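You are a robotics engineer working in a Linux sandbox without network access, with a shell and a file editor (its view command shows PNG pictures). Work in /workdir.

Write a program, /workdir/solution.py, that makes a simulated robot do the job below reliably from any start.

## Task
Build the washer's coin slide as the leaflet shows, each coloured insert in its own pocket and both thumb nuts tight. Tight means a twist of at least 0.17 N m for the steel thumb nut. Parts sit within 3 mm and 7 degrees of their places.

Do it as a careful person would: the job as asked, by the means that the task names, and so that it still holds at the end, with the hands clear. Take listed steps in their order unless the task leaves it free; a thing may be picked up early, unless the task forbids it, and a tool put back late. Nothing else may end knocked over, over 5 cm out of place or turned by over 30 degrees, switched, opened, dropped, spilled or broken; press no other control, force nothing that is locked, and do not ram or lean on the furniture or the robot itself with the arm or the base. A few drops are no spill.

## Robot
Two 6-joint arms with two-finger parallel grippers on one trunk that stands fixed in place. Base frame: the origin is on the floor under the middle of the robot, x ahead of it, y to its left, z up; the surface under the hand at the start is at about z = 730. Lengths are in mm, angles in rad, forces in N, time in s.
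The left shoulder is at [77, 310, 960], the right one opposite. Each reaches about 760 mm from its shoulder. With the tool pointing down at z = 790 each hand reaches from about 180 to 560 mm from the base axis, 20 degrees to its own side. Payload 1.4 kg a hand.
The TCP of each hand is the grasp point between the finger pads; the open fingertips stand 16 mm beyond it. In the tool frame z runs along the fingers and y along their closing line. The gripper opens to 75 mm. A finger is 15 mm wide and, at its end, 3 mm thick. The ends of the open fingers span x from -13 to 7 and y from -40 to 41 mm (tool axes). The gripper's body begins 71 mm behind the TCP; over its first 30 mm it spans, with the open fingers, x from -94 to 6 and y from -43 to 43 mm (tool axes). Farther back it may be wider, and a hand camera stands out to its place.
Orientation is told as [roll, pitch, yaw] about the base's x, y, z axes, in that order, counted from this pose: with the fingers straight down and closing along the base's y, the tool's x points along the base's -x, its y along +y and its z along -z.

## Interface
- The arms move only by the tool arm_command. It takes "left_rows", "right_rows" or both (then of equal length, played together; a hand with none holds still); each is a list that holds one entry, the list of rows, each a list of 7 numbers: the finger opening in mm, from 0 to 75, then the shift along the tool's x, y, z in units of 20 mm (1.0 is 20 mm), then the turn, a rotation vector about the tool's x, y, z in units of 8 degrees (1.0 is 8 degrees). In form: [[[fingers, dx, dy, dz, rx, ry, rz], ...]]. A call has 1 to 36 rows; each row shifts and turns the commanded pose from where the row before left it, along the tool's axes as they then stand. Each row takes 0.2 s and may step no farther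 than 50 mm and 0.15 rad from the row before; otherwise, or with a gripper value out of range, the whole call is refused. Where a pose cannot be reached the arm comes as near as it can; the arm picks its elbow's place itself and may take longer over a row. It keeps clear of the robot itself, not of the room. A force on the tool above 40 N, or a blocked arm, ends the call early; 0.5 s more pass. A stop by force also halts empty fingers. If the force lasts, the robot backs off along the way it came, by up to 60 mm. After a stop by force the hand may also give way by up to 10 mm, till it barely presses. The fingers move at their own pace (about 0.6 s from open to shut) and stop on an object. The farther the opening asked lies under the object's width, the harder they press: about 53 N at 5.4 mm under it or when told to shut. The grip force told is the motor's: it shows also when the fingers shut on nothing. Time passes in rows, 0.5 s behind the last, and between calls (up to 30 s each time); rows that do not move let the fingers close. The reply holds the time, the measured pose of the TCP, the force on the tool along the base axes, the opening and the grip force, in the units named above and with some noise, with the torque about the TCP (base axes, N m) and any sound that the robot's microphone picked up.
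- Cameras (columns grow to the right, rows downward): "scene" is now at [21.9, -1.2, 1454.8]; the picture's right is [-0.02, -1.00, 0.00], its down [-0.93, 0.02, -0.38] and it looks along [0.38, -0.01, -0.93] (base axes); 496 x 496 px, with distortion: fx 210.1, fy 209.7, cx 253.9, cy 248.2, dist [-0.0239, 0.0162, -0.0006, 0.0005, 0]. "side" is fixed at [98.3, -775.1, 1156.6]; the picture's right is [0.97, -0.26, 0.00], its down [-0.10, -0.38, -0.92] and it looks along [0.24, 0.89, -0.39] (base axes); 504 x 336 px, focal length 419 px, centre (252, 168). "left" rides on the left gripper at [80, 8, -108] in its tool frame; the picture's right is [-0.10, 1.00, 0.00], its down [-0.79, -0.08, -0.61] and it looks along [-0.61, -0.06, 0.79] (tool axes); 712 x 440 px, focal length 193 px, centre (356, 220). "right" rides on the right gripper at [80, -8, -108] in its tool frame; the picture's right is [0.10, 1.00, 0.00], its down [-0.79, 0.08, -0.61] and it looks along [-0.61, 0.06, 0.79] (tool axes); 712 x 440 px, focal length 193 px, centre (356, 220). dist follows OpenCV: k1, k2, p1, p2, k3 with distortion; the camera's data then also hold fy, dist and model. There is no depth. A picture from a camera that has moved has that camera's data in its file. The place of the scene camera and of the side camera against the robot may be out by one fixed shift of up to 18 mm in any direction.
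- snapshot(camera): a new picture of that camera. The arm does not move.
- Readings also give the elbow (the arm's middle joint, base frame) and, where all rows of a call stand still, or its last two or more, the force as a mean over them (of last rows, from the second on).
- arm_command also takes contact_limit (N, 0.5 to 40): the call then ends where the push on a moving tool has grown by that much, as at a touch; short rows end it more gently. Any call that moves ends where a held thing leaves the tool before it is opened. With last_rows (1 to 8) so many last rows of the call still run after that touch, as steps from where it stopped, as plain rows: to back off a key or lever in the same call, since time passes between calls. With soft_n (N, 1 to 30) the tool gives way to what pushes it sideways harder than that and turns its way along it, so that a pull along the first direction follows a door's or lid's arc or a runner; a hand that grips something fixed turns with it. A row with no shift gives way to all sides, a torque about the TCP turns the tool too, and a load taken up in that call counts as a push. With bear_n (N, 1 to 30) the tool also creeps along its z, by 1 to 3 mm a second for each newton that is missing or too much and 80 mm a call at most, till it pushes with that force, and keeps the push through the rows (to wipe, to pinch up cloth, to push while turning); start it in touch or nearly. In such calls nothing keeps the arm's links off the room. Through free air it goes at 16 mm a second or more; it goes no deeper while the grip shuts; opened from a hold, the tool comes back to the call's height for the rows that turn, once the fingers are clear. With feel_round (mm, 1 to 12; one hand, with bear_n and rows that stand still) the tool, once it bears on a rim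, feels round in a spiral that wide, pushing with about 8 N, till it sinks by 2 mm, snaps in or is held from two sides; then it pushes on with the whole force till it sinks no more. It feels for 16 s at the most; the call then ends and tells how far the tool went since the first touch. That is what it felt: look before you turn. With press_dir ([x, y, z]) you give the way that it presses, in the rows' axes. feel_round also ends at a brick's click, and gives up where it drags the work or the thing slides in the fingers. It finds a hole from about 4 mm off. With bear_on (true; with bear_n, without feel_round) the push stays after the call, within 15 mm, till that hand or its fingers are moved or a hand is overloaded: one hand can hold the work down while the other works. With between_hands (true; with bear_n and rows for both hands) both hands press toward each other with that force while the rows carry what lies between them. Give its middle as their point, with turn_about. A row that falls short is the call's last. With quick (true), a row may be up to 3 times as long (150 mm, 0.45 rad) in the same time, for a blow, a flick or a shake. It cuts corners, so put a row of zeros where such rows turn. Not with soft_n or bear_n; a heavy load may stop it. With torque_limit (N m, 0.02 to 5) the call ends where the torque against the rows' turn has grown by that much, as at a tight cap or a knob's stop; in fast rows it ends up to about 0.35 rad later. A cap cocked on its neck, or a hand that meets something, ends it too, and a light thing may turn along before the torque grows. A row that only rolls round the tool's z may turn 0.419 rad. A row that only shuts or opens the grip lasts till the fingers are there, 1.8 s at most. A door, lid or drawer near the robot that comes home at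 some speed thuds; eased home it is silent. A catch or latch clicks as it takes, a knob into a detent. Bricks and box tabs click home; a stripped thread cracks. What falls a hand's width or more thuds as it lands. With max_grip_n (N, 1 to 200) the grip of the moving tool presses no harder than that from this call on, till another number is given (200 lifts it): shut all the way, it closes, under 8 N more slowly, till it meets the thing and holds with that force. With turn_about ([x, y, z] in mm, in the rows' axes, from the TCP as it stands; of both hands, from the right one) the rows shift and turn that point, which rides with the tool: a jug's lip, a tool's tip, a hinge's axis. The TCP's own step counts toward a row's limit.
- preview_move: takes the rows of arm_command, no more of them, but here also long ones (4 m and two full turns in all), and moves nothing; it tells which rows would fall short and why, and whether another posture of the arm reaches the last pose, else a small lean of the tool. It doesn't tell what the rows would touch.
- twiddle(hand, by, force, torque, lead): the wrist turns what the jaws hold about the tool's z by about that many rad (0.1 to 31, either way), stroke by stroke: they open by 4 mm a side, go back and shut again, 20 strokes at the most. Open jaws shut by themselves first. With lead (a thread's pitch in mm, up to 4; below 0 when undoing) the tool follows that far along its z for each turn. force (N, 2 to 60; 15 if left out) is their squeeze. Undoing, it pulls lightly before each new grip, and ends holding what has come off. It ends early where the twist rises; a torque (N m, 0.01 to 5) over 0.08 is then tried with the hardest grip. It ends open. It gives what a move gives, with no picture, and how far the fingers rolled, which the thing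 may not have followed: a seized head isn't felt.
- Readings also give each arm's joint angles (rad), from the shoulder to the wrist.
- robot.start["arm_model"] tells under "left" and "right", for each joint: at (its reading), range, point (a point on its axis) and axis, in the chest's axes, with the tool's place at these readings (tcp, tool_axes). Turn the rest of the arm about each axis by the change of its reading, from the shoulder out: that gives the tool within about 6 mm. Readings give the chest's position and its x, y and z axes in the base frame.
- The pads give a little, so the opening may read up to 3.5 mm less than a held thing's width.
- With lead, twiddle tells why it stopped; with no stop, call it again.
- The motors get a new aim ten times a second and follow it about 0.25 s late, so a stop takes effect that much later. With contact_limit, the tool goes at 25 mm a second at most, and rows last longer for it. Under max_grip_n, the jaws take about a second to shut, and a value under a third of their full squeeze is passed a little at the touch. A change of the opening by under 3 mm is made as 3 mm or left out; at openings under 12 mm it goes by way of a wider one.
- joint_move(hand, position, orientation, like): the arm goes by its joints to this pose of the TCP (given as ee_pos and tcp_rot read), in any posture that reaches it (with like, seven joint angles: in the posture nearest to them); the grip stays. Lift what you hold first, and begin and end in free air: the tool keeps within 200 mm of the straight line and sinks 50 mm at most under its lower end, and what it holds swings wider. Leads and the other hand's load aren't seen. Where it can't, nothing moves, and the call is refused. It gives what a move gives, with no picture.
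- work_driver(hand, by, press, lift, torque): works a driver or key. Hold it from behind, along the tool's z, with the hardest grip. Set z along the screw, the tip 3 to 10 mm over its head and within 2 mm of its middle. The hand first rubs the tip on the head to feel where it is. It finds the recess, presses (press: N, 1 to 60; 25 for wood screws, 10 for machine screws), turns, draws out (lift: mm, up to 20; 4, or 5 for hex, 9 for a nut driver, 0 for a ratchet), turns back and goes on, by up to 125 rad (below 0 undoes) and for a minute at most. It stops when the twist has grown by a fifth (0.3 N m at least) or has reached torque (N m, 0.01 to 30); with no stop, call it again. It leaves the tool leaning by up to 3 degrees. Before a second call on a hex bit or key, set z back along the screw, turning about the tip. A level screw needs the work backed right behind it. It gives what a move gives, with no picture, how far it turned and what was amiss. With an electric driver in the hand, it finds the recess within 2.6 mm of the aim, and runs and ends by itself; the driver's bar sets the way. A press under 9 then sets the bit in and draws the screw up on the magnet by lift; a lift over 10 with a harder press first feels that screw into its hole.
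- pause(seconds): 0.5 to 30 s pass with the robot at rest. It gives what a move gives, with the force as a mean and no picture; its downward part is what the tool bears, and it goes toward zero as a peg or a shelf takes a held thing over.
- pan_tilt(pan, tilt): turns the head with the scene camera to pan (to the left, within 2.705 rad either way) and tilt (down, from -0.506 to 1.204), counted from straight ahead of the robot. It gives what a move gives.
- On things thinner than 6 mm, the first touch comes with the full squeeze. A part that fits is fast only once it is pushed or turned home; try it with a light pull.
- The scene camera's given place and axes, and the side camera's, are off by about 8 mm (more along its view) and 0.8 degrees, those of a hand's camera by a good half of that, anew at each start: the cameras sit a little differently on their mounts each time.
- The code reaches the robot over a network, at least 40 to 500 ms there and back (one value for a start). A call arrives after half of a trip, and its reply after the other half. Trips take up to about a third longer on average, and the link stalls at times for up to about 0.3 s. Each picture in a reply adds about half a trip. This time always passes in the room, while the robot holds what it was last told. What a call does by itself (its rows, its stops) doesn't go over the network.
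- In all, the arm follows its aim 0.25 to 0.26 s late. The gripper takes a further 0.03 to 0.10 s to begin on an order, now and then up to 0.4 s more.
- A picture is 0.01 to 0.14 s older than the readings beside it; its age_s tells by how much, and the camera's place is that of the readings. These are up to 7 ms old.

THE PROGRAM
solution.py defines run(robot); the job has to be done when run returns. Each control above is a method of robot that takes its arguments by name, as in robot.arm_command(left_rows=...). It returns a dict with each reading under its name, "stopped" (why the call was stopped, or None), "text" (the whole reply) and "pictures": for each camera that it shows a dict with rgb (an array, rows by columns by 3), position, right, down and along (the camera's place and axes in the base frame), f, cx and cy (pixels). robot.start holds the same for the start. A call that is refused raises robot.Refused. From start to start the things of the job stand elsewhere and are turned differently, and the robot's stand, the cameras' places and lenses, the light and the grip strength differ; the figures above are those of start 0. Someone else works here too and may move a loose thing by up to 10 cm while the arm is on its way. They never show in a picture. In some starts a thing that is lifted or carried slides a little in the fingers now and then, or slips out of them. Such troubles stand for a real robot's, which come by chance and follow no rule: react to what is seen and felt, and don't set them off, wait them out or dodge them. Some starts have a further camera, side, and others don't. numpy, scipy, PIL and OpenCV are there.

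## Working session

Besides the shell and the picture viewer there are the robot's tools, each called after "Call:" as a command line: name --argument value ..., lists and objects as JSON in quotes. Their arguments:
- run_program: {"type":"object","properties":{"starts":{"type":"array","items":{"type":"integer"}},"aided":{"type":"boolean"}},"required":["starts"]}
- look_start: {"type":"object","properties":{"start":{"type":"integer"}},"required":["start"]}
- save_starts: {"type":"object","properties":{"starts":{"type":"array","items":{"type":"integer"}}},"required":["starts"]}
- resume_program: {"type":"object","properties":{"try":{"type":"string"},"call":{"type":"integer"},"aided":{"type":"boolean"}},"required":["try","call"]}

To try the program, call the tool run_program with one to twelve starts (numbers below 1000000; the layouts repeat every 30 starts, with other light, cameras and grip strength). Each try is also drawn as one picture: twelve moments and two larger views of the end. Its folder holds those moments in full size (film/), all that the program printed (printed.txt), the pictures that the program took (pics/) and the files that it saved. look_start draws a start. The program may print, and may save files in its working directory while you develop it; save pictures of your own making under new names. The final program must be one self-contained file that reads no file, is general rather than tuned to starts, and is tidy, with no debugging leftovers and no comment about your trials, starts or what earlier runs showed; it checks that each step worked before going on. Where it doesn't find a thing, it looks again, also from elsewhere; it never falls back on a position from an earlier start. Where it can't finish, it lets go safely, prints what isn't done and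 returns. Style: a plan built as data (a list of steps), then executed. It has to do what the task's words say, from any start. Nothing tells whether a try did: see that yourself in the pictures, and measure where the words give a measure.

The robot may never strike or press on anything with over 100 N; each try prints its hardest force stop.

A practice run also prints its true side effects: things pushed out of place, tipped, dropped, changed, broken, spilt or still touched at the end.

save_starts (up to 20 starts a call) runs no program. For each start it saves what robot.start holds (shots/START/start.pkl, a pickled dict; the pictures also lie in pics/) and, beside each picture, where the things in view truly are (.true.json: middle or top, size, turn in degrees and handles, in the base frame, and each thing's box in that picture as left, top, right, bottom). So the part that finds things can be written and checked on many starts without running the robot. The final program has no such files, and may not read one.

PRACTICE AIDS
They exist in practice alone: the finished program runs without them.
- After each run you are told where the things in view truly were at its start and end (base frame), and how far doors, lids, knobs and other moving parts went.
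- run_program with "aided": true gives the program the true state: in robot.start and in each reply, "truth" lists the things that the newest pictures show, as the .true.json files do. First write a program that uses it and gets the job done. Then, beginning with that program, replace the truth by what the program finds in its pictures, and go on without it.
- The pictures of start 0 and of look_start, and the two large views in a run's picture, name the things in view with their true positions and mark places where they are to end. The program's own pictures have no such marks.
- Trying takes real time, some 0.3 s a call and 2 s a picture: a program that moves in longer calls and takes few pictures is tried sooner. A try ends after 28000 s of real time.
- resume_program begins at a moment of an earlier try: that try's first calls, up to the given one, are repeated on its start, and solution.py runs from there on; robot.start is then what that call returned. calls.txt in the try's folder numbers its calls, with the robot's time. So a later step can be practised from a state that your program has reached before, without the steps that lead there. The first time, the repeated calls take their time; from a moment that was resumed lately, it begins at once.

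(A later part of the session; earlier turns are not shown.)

View /workdir/v/a.png

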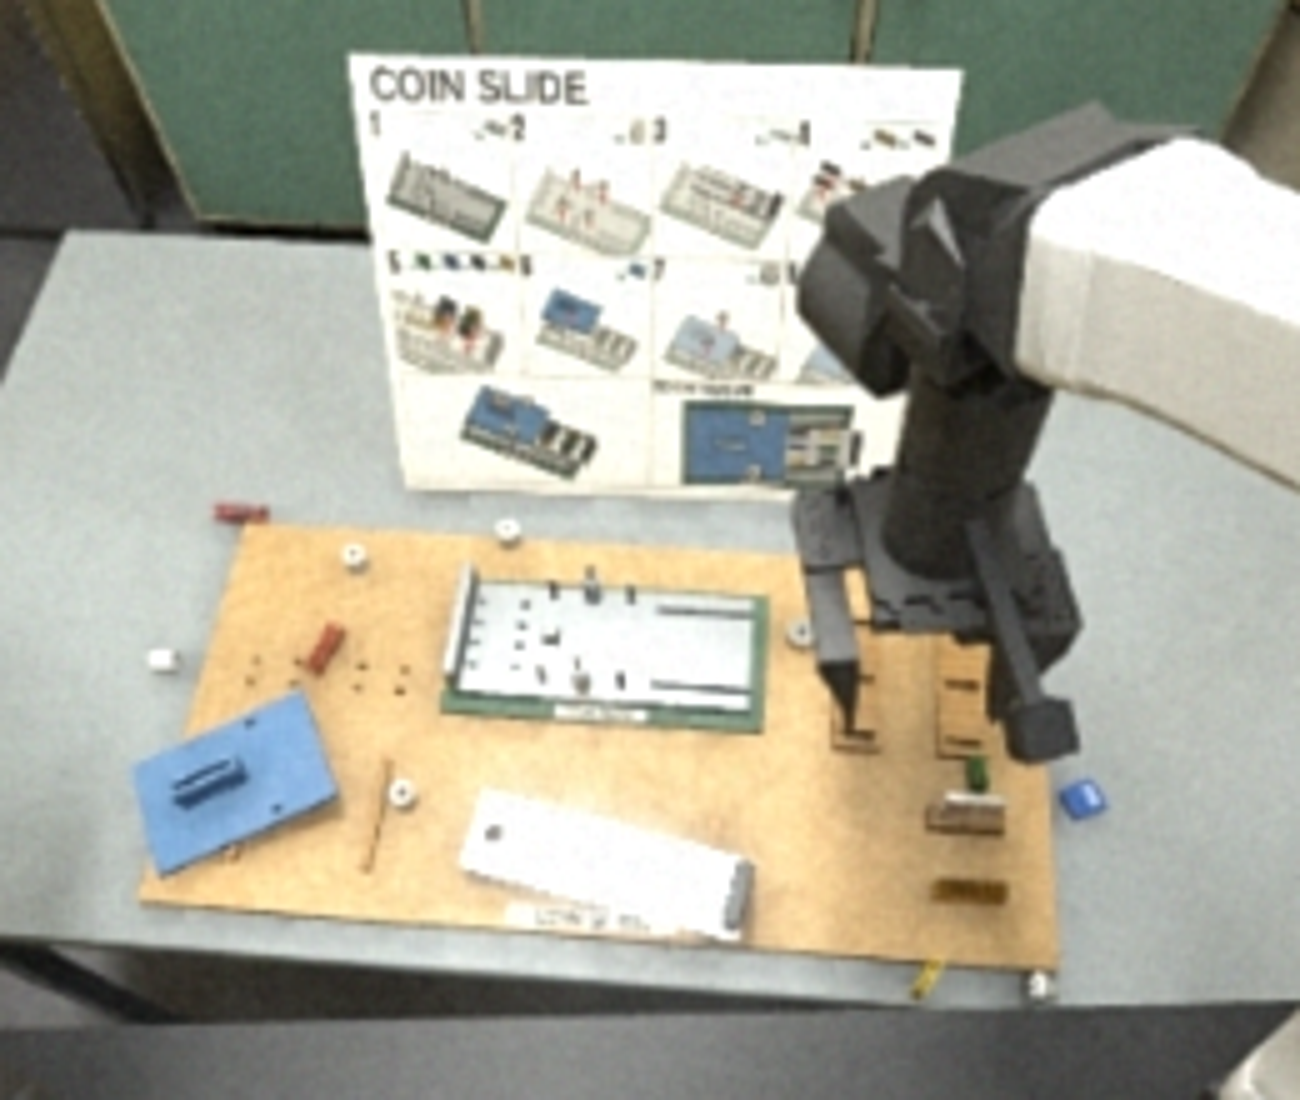

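View /workdir/v/b.png

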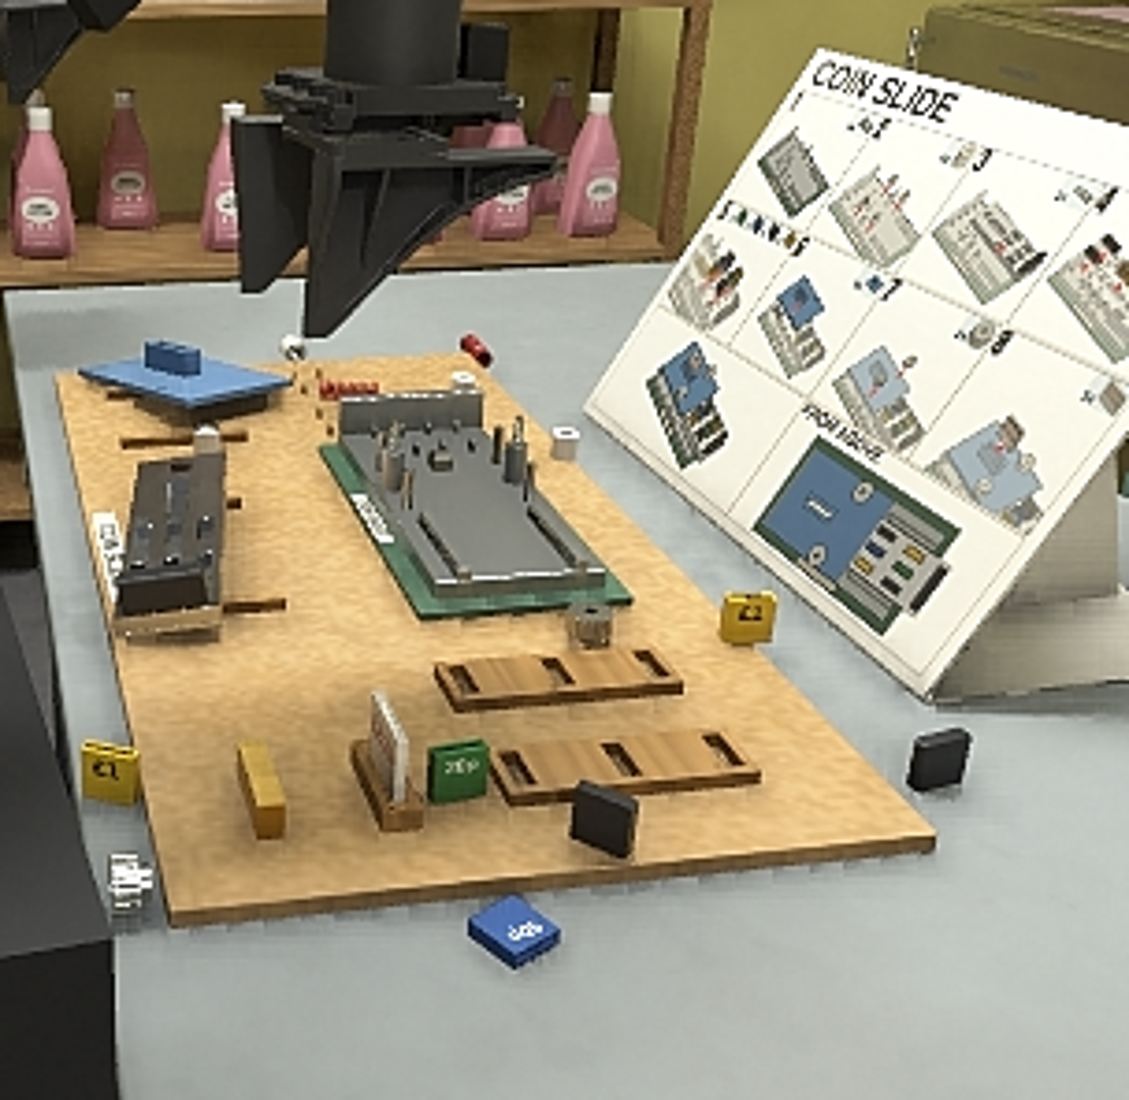

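View /workdir/v/c.png

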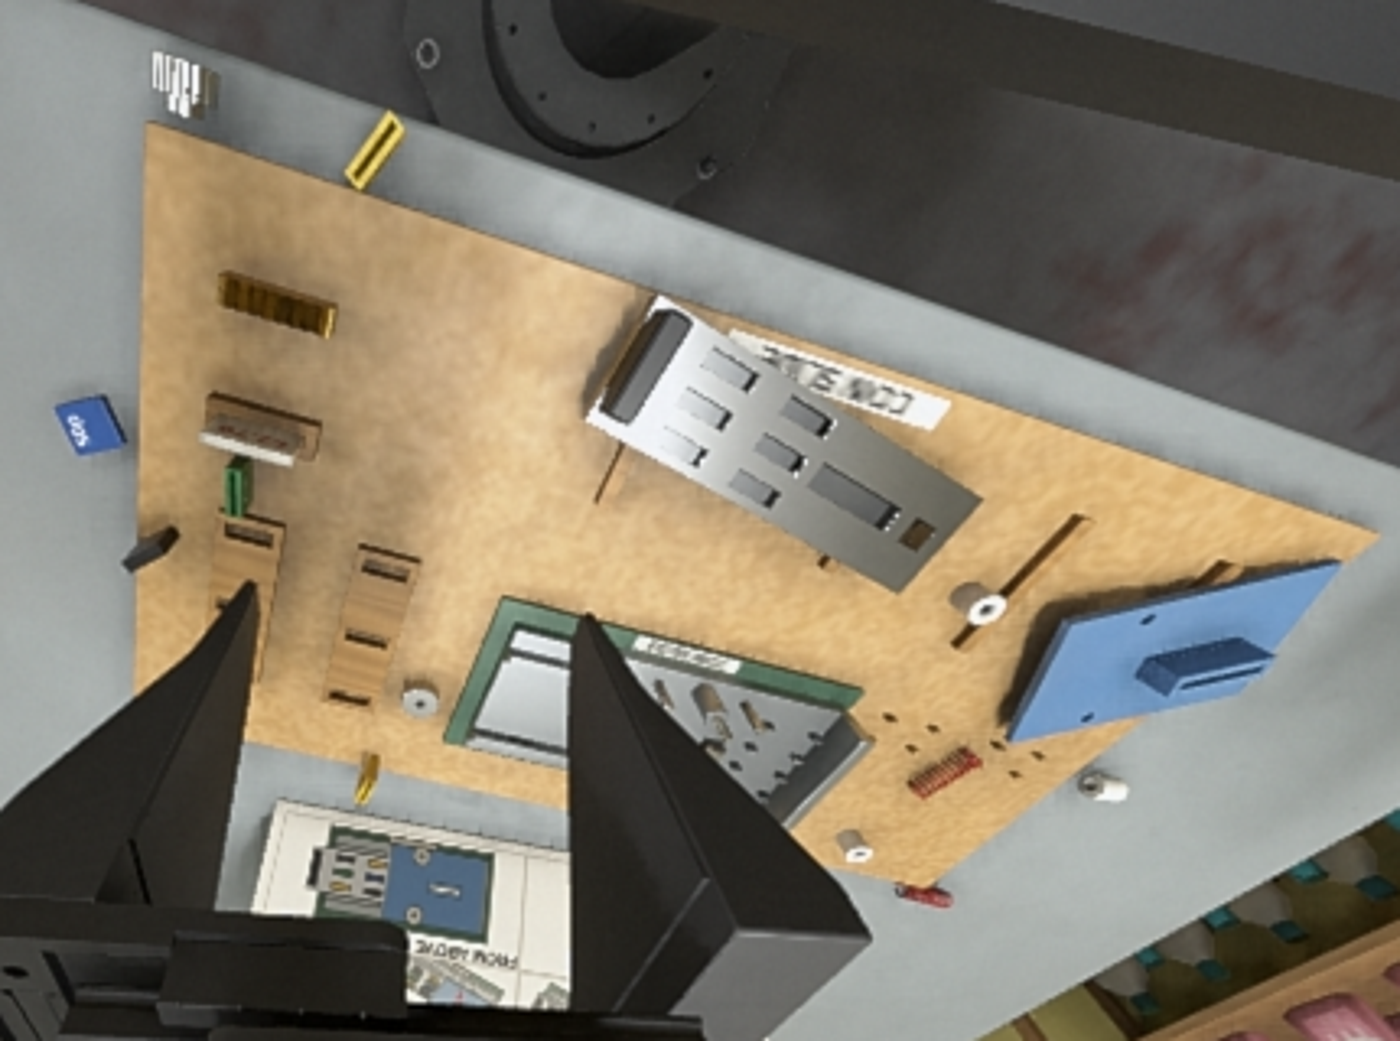

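```bash
cd /workdir; cat > mont.py <<'E'
from PIL import Image, ImageDraw
import sys
for k in range(5):
    M=Image.new('RGB',(3*640,2*560))
    for j in range(6):
        s=k*6+j
        im=Image.open(f'shots/{s}/pics/000_scene.png').convert('RGB').crop((90,50,410,330)).resize((640,560),Image.BICUBIC)
        ImageDraw.Draw(im).text((5,5),str(s),fill=(255,0,0))
        M.paste(im,((j%3)*640,(j//3)*560))
    M.save(f'v/m{k}.png')
E
python3 mont.py
python3 - <<'E'
import json,glob
for s in range(30):
    T={}
    for f in glob.glob(f'/workdir/shots/{s}/pics/*.true.json'):
        for t in json.load(open(f))['things']:
            T[(t['name'],tuple(t['centre']))]=t
    print('--',s,len(T))
    if s<8:
      for k,t in sorted(T.items()): print('  ',t['name'],t['centre'],t['size'],t['yaw'],t['tilt'],t['foot_top_z'],{a:b for a,b in t.items() if a not in('name','centre','size','yaw','tilt','foot_top_z','box')})
E
```

```text
-- 0 16
   black blank insert [405.0, -289.0, 753.0] [26.0, 8.0, 27.0] 127.0 0 [740.0, 767.0] {}
   black blank insert [587.0, -273.0, 743.0] [26.0, 8.0, 27.0] -174.0 90 [730.0, 756.0] {}
   blue coin insert [348.0, -323.0, 734.0] [26.0, 8.0, 27.0] 21.0 90 [730.0, 738.0] {}
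   chute cover [371.0, 311.0, 760.0] [142.0, 100.0, 26.0] -67.0 7 [736.0, 784.0] {}
   coin carrier [294.0, 31.0, 765.0] [202.0, 58.0, 34.0] -107.0 10 [740.0, 790.0] {}
   green coin insert [359.0, -240.0, 753.0] [26.0, 8.0, 27.0] -178.0 0 [740.0, 767.0] {}
   guide roller [355.0, 182.0, 749.0] [18.0, 18.0, 18.0] -12.0 0 [740.0, 758.0] {}
   guide roller [483.0, 384.0, 739.0] [18.0, 18.0, 18.0] 0.0 90 [728.0, 750.0] {}
   guide roller [570.0, 237.0, 749.0] [18.0, 18.0, 18.0] 55.0 0 [740.0, 758.0] {}
   guide roller [592.0, 114.0, 749.0] [18.0, 18.0, 18.0] 54.0 0 [740.0, 758.0] {}
   price plate [329.0, -230.0, 761.0] [43.0, 5.0, 42.0] -96.0 0 [740.0, 782.0] {}
   ratchet bar [271.0, -224.0, 750.0] [51.0, 12.0, 21.0] -96.0 0 [740.0, 761.0] {}
   return spring [485.0, 254.0, 748.0] [44.0, 16.0, 16.0] -21.0 0 [740.0, 756.0] {}
   return spring [629.0, 344.0, 738.0] [44.0, 16.0, 16.0] 82.0 0 [730.0, 746.0] {}
   yellow coin insert [210.0, -187.0, 743.0] [26.0, 8.0, 27.0] -35.0 0 [730.0, 757.0] {}
   yellow coin insert [567.0, -145.0, 753.0] [26.0, 8.0, 27.0] -13.0 0 [740.0, 767.0] {}
-- 1 16
   black blank insert [601.0, -161.0, 753.0] [26.0, 8.0, 27.0] -55.0 0 [740.0, 767.0] {}
   black blank insert [606.0, 38.0, 753.0] [26.0, 8.0, 27.0] -130.0 0 [740.0, 767.0] {}
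   blue coin insert [616.0, -215.0, 753.0] [26.0, 8.0, 27.0] 48.0 0 [740.0, 767.0] {}
   chute cover [327.0, 270.0, 761.0] [142.0, 100.0, 26.0] -83.0 0 [748.0, 774.0] {}
   coin carrier [348.0, 50.0, 765.0] [202.0, 58.0, 34.0] -83.0 0 [748.0, 782.0] {}
   green coin insert [422.0, 21.0, 753.0] [26.0, 8.0, 27.0] 109.0 0 [740.0, 767.0] {}
   guide roller [547.0, 331.0, 749.0] [18.0, 18.0, 18.0] -170.0 0 [740.0, 758.0] {}
   guide roller [576.0, 297.0, 749.0] [18.0, 18.0, 18.0] 112.0 0 [740.0, 758.0] {}
   guide roller [579.0, 218.0, 749.0] [18.0, 18.0, 18.0] 135.0 0 [740.0, 758.0] {}
   guide roller [599.0, 392.0, 739.0] [18.0, 18.0, 18.0] -90.0 90 [726.0, 751.0] {}
   price plate [412.0, -204.0, 761.0] [43.0, 5.0, 42.0] -83.0 0 [740.0, 782.0] {}
   ratchet bar [299.0, -228.0, 749.0] [51.0, 12.0, 21.0] -144.0 21 [730.0, 768.0] {}
   return spring [398.0, 139.0, 748.0] [44.0, 16.0, 16.0] 115.0 0 [740.0, 756.0] {}
   return spring [423.0, 376.0, 748.0] [44.0, 16.0, 16.0] -170.0 0 [740.0, 756.0] {}
   yellow coin insert [273.0, -30.0, 743.0] [26.0, 8.0, 27.0] 101.0 90 [730.0, 756.0] {}
   yellow coin insert [584.0, -280.0, 734.0] [26.0, 8.0, 27.0] 170.0 90 [730.0, 738.0] {}
-- 2 16
   black blank insert [247.0, -334.0, 753.0] [26.0, 8.0, 27.0] -85.0 0 [740.0, 767.0] {}
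   black blank insert [561.0, -50.0, 753.0] [26.0, 8.0, 27.0] -169.0 0 [740.0, 767.0] {}
   blue coin insert [229.0, -291.0, 753.0] [26.0, 8.0, 27.0] -166.0 0 [740.0, 767.0] {}
   chute cover [302.0, 164.0, 761.0] [142.0, 100.0, 26.0] 108.0 0 [748.0, 774.0] {}
   coin carrier [293.0, -71.0, 765.0] [202.0, 58.0, 34.0] 84.0 0 [748.0, 782.0] {}
   green coin insert [546.0, -198.0, 753.0] [26.0, 8.0, 27.0] 15.0 0 [740.0, 767.0] {}
   guide roller [470.0, 143.0, 749.0] [18.0, 18.0, 18.0] -52.0 0 [740.0, 758.0] {}
   guide roller [502.0, 276.0, 749.0] [18.0, 18.0, 18.0] -141.0 0 [740.0, 758.0] {}
   guide roller [542.0, 253.0, 749.0] [18.0, 18.0, 18.0] 51.0 0 [740.0, 758.0] {}
   guide roller [565.0, 207.0, 749.0] [18.0, 18.0, 18.0] -70.0 0 [740.0, 758.0] {}
   price plate [335.0, -308.0, 761.0] [43.0, 5.0, 42.0] -90.0 0 [740.0, 782.0] {}
   ratchet bar [476.0, -275.0, 750.0] [51.0, 12.0, 21.0] -14.0 0 [740.0, 761.0] {}
   return spring [415.0, 270.0, 748.0] [44.0, 16.0, 16.0] 81.0 0 [740.0, 756.0] {}
   return spring [502.0, 203.0, 748.0] [44.0, 16.0, 16.0] 26.0 0 [740.0, 756.0] {}
   yellow coin insert [363.0, -340.0, 753.0] [26.0, 8.0, 27.0] -132.0 0 [740.0, 767.0] {}
   yellow coin insert [542.0, -292.0, 753.0] [26.0, 8.0, 27.0] 65.0 0 [740.0, 767.0] {}
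-- 3 16
   black blank insert [518.0, -335.0, 753.0] [26.0, 8.0, 27.0] 146.0 0 [740.0, 767.0] {}
   black blank insert [641.0, 14.0, 753.0] [26.0, 8.0, 27.0] 97.0 0 [740.0, 767.0] {}
   blue coin insert [448.0, -50.0, 753.0] [26.0, 8.0, 27.0] -116.0 0 [740.0, 767.0] {}
   chute cover [393.0, 195.0, 761.0] [142.0, 100.0, 26.0] -92.0 0 [748.0, 774.0] {}
   coin carrier [381.0, -25.0, 765.0] [202.0, 58.0, 34.0] -92.0 0 [748.0, 782.0] {}
   green coin insert [445.0, -364.0, 743.0] [26.0, 8.0, 27.0] 0.0 0 [730.0, 757.0] {}
   guide roller [323.0, 247.0, 749.0] [18.0, 18.0, 18.0] 178.0 0 [740.0, 758.0] {}
   guide roller [413.0, 291.0, 749.0] [18.0, 18.0, 18.0] -60.0 0 [740.0, 758.0] {}
   guide roller [620.0, 177.0, 749.0] [18.0, 18.0, 18.0] -82.0 0 [740.0, 758.0] {}
   guide roller [624.0, -108.0, 749.0] [18.0, 18.0, 18.0] 20.0 0 [740.0, 758.0] {}
   price plate [405.0, -286.0, 761.0] [43.0, 5.0, 42.0] -92.0 0 [740.0, 782.0] {}
   ratchet bar [610.0, -192.0, 750.0] [51.0, 12.0, 21.0] 140.0 0 [740.0, 761.0] {}
   return spring [325.0, -27.0, 748.0] [44.0, 16.0, 16.0] -103.0 0 [740.0, 756.0] {}
   return spring [485.0, 215.0, 748.0] [44.0, 16.0, 16.0] -102.0 0 [740.0, 756.0] {}
   yellow coin insert [446.0, -118.0, 753.0] [26.0, 8.0, 27.0] -97.0 0 [740.0, 767.0] {}
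   yellow coin insert [481.0, -169.0, 753.0] [26.0, 8.0, 27.0] -124.0 0 [740.0, 767.0] {}
-- 4 16
   black blank insert [460.0, 81.0, 753.0] [26.0, 8.0, 27.0] 7.0 0 [740.0, 767.0] {}
   black blank insert [668.0, -312.0, 734.0] [26.0, 8.0, 27.0] 1.0 90 [730.0, 738.0] {}
   blue coin insert [336.0, -181.0, 753.0] [26.0, 8.0, 27.0] 135.0 0 [740.0, 767.0] {}
   chute cover [407.0, 362.0, 754.0] [142.0, 100.0, 26.0] 67.0 7 [730.0, 778.0] {}
   coin carrier [405.0, 32.0, 765.0] [202.0, 58.0, 34.0] -88.0 0 [748.0, 782.0] {}
   green coin insert [495.0, -275.0, 753.0] [26.0, 8.0, 27.0] 56.0 0 [740.0, 767.0] {}
   guide roller [465.0, 51.0, 749.0] [18.0, 18.0, 18.0] -79.0 0 [740.0, 758.0] {}
   guide roller [496.0, 254.0, 749.0] [18.0, 18.0, 18.0] 82.0 0 [740.0, 758.0] {}
   guide roller [556.0, 355.0, 749.0] [18.0, 18.0, 18.0] -146.0 0 [740.0, 758.0] {}
   guide roller [666.0, 55.0, 749.0] [18.0, 18.0, 18.0] 51.0 0 [740.0, 758.0] {}
   price plate [445.0, -227.0, 761.0] [43.0, 5.0, 42.0] -88.0 0 [740.0, 782.0] {}
   ratchet bar [329.0, 81.0, 750.0] [51.0, 12.0, 21.0] -25.0 0 [740.0, 761.0] {}
   return spring [643.0, 272.0, 748.0] [44.0, 16.0, 16.0] 117.0 0 [740.0, 756.0] {}
   return spring [671.0, 343.0, 745.0] [44.0, 16.0, 16.0] -3.0 20 [730.0, 760.0] {}
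   yellow coin insert [356.0, -227.0, 753.0] [26.0, 8.0, 27.0] 52.0 0 [740.0, 767.0] {}
   yellow coin insert [418.0, -230.0, 753.0] [26.0, 8.0, 27.0] 61.0 0 [740.0, 767.0] {}
-- 5 16
   black blank insert [442.0, -287.0, 743.0] [26.0, 8.0, 27.0] 180.0 0 [730.0, 757.0] {}
   black blank insert [554.0, -93.0, 753.0] [26.0, 8.0, 27.0] 39.0 0 [740.0, 767.0] {}
   blue coin insert [330.0, -128.0, 753.0] [26.0, 8.0, 27.0] -132.0 0 [740.0, 767.0] {}
   chute cover [408.0, 275.0, 761.0] [142.0, 100.0, 26.0] -92.0 0 [748.0, 774.0] {}
   coin carrier [395.0, 54.0, 765.0] [202.0, 58.0, 34.0] -92.0 0 [748.0, 782.0] {}
   green coin insert [458.0, 4.0, 753.0] [26.0, 8.0, 27.0] -119.0 0 [740.0, 767.0] {}
   guide roller [304.0, 297.0, 739.0] [18.0, 18.0, 18.0] 89.0 90 [726.0, 751.0] {}
   guide roller [451.0, 80.0, 749.0] [18.0, 18.0, 18.0] -112.0 0 [740.0, 758.0] {}
   guide roller [519.0, 374.0, 749.0] [18.0, 18.0, 18.0] -111.0 0 [740.0, 758.0] {}
   guide roller [667.0, 319.0, 749.0] [18.0, 18.0, 18.0] -117.0 0 [740.0, 758.0] {}
   price plate [417.0, -207.0, 761.0] [43.0, 5.0, 42.0] -92.0 0 [740.0, 782.0] {}
   ratchet bar [341.0, -287.0, 736.0] [51.0, 12.0, 21.0] 14.0 90 [730.0, 742.0] {}
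   return spring [525.0, 299.0, 748.0] [44.0, 16.0, 16.0] -85.0 3 [740.0, 757.0] {}
   return spring [619.0, 349.0, 748.0] [44.0, 16.0, 16.0] 5.0 0 [740.0, 756.0] {}
   yellow coin insert [487.0, -247.0, 753.0] [26.0, 8.0, 27.0] 12.0 0 [740.0, 767.0] {}
   yellow coin insert [550.0, -252.0, 753.0] [26.0, 8.0, 27.0] 157.0 0 [740.0, 767.0] {}
-- 6 16
   black blank insert [490.0, -299.0, 753.0] [26.0, 8.0, 27.0] -22.0 0 [740.0, 767.0] {}
   black blank insert [537.0, -226.0, 753.0] [26.0, 8.0, 27.0] -165.0 0 [740.0, 767.0] {}
   blue coin insert [651.0, -274.0, 753.0] [26.0, 8.0, 27.0] 37.0 0 [740.0, 767.0] {}
   chute cover [381.0, 174.0, 761.0] [142.0, 100.0, 26.0] 43.0 0 [748.0, 774.0] {}
   coin carrier [402.0, -22.0, 765.0] [202.0, 58.0, 34.0] -86.0 0 [748.0, 782.0] {}
   green coin insert [331.0, -228.0, 743.0] [26.0, 8.0, 27.0] 121.0 0 [730.0, 757.0] {}
   guide roller [465.0, 300.0, 749.0] [18.0, 18.0, 18.0] 95.0 0 [740.0, 758.0] {}
   guide roller [620.0, 318.0, 749.0] [18.0, 18.0, 18.0] 49.0 0 [740.0, 758.0] {}
   guide roller [639.0, 238.0, 749.0] [18.0, 18.0, 18.0] -180.0 0 [740.0, 758.0] {}
   guide roller [667.0, -53.0, 749.0] [18.0, 18.0, 18.0] -178.0 0 [740.0, 758.0] {}
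   price plate [454.0, -279.0, 761.0] [43.0, 5.0, 42.0] -86.0 0 [740.0, 782.0] {}
   ratchet bar [469.0, -122.0, 750.0] [51.0, 12.0, 21.0] 115.0 0 [740.0, 761.0] {}
   return spring [577.0, 209.0, 748.0] [44.0, 16.0, 16.0] 64.0 0 [740.0, 756.0] {}
   return spring [646.0, 153.0, 748.0] [44.0, 16.0, 16.0] -77.0 0 [740.0, 756.0] {}
   yellow coin insert [421.0, -228.0, 753.0] [26.0, 8.0, 27.0] 9.0 0 [740.0, 767.0] {}
   yellow coin insert [662.0, -140.0, 753.0] [26.0, 8.0, 27.0] 4.0 0 [740.0, 767.0] {}
-- 7 16
   black blank insert [476.0, -309.0, 753.0] [26.0, 8.0, 27.0] -59.0 0 [740.0, 767.0] {}
   black blank insert [553.0, -292.0, 753.0] [26.0, 8.0, 27.0] -177.0 0 [740.0, 767.0] {}
   blue coin insert [531.0, -259.0, 753.0] [26.0, 8.0, 27.0] -174.0 0 [740.0, 767.0] {}
   chute cover [298.0, 257.0, 761.0] [142.0, 100.0, 26.0] -19.0 7 [738.0, 784.0] {}
   coin carrier [309.0, 18.0, 765.0] [202.0, 58.0, 34.0] -93.0 0 [748.0, 782.0] {}
   green coin insert [295.0, -185.0, 753.0] [26.0, 8.0, 27.0] -76.0 0 [740.0, 767.0] {}
   guide roller [339.0, 367.0, 739.0] [18.0, 18.0, 18.0] 171.0 90 [728.0, 750.0] {}
   guide roller [503.0, 324.0, 749.0] [18.0, 18.0, 18.0] -158.0 0 [740.0, 758.0] {}
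   guide roller [528.0, 212.0, 749.0] [18.0, 18.0, 18.0] -116.0 0 [740.0, 758.0] {}
   guide roller [604.0, 247.0, 739.0] [18.0, 18.0, 18.0] -88.0 90 [726.0, 751.0] {}
   price plate [328.0, -243.0, 761.0] [43.0, 5.0, 42.0] -93.0 0 [740.0, 782.0] {}
   ratchet bar [200.0, -233.0, 736.0] [51.0, 12.0, 21.0] -77.0 90 [730.0, 742.0] {}
   return spring [475.0, 257.0, 748.0] [44.0, 16.0, 16.0] -75.0 0 [740.0, 756.0] {}
   return spring [534.0, 254.0, 748.0] [44.0, 16.0, 16.0] -16.0 0 [740.0, 756.0] {}
   yellow coin insert [309.0, -301.0, 753.0] [26.0, 8.0, 27.0] 165.0 0 [740.0, 767.0] {}
   yellow coin insert [550.0, -223.0, 753.0] [26.0, 8.0, 27.0] 74.0 0 [740.0, 767.0] {}
-- 8 16
-- 9 16
-- 10 16
-- 11 16
-- 12 16
-- 13 16
-- 14 16
-- 15 16
-- 16 16
-- 17 16
-- 18 16
-- 19 16
-- 20 16
-- 21 16
-- 22 16
-- 23 16
-- 24 16
-- 25 16
-- 26 16
-- 27 16
-- 28 16
-- 29 16
```

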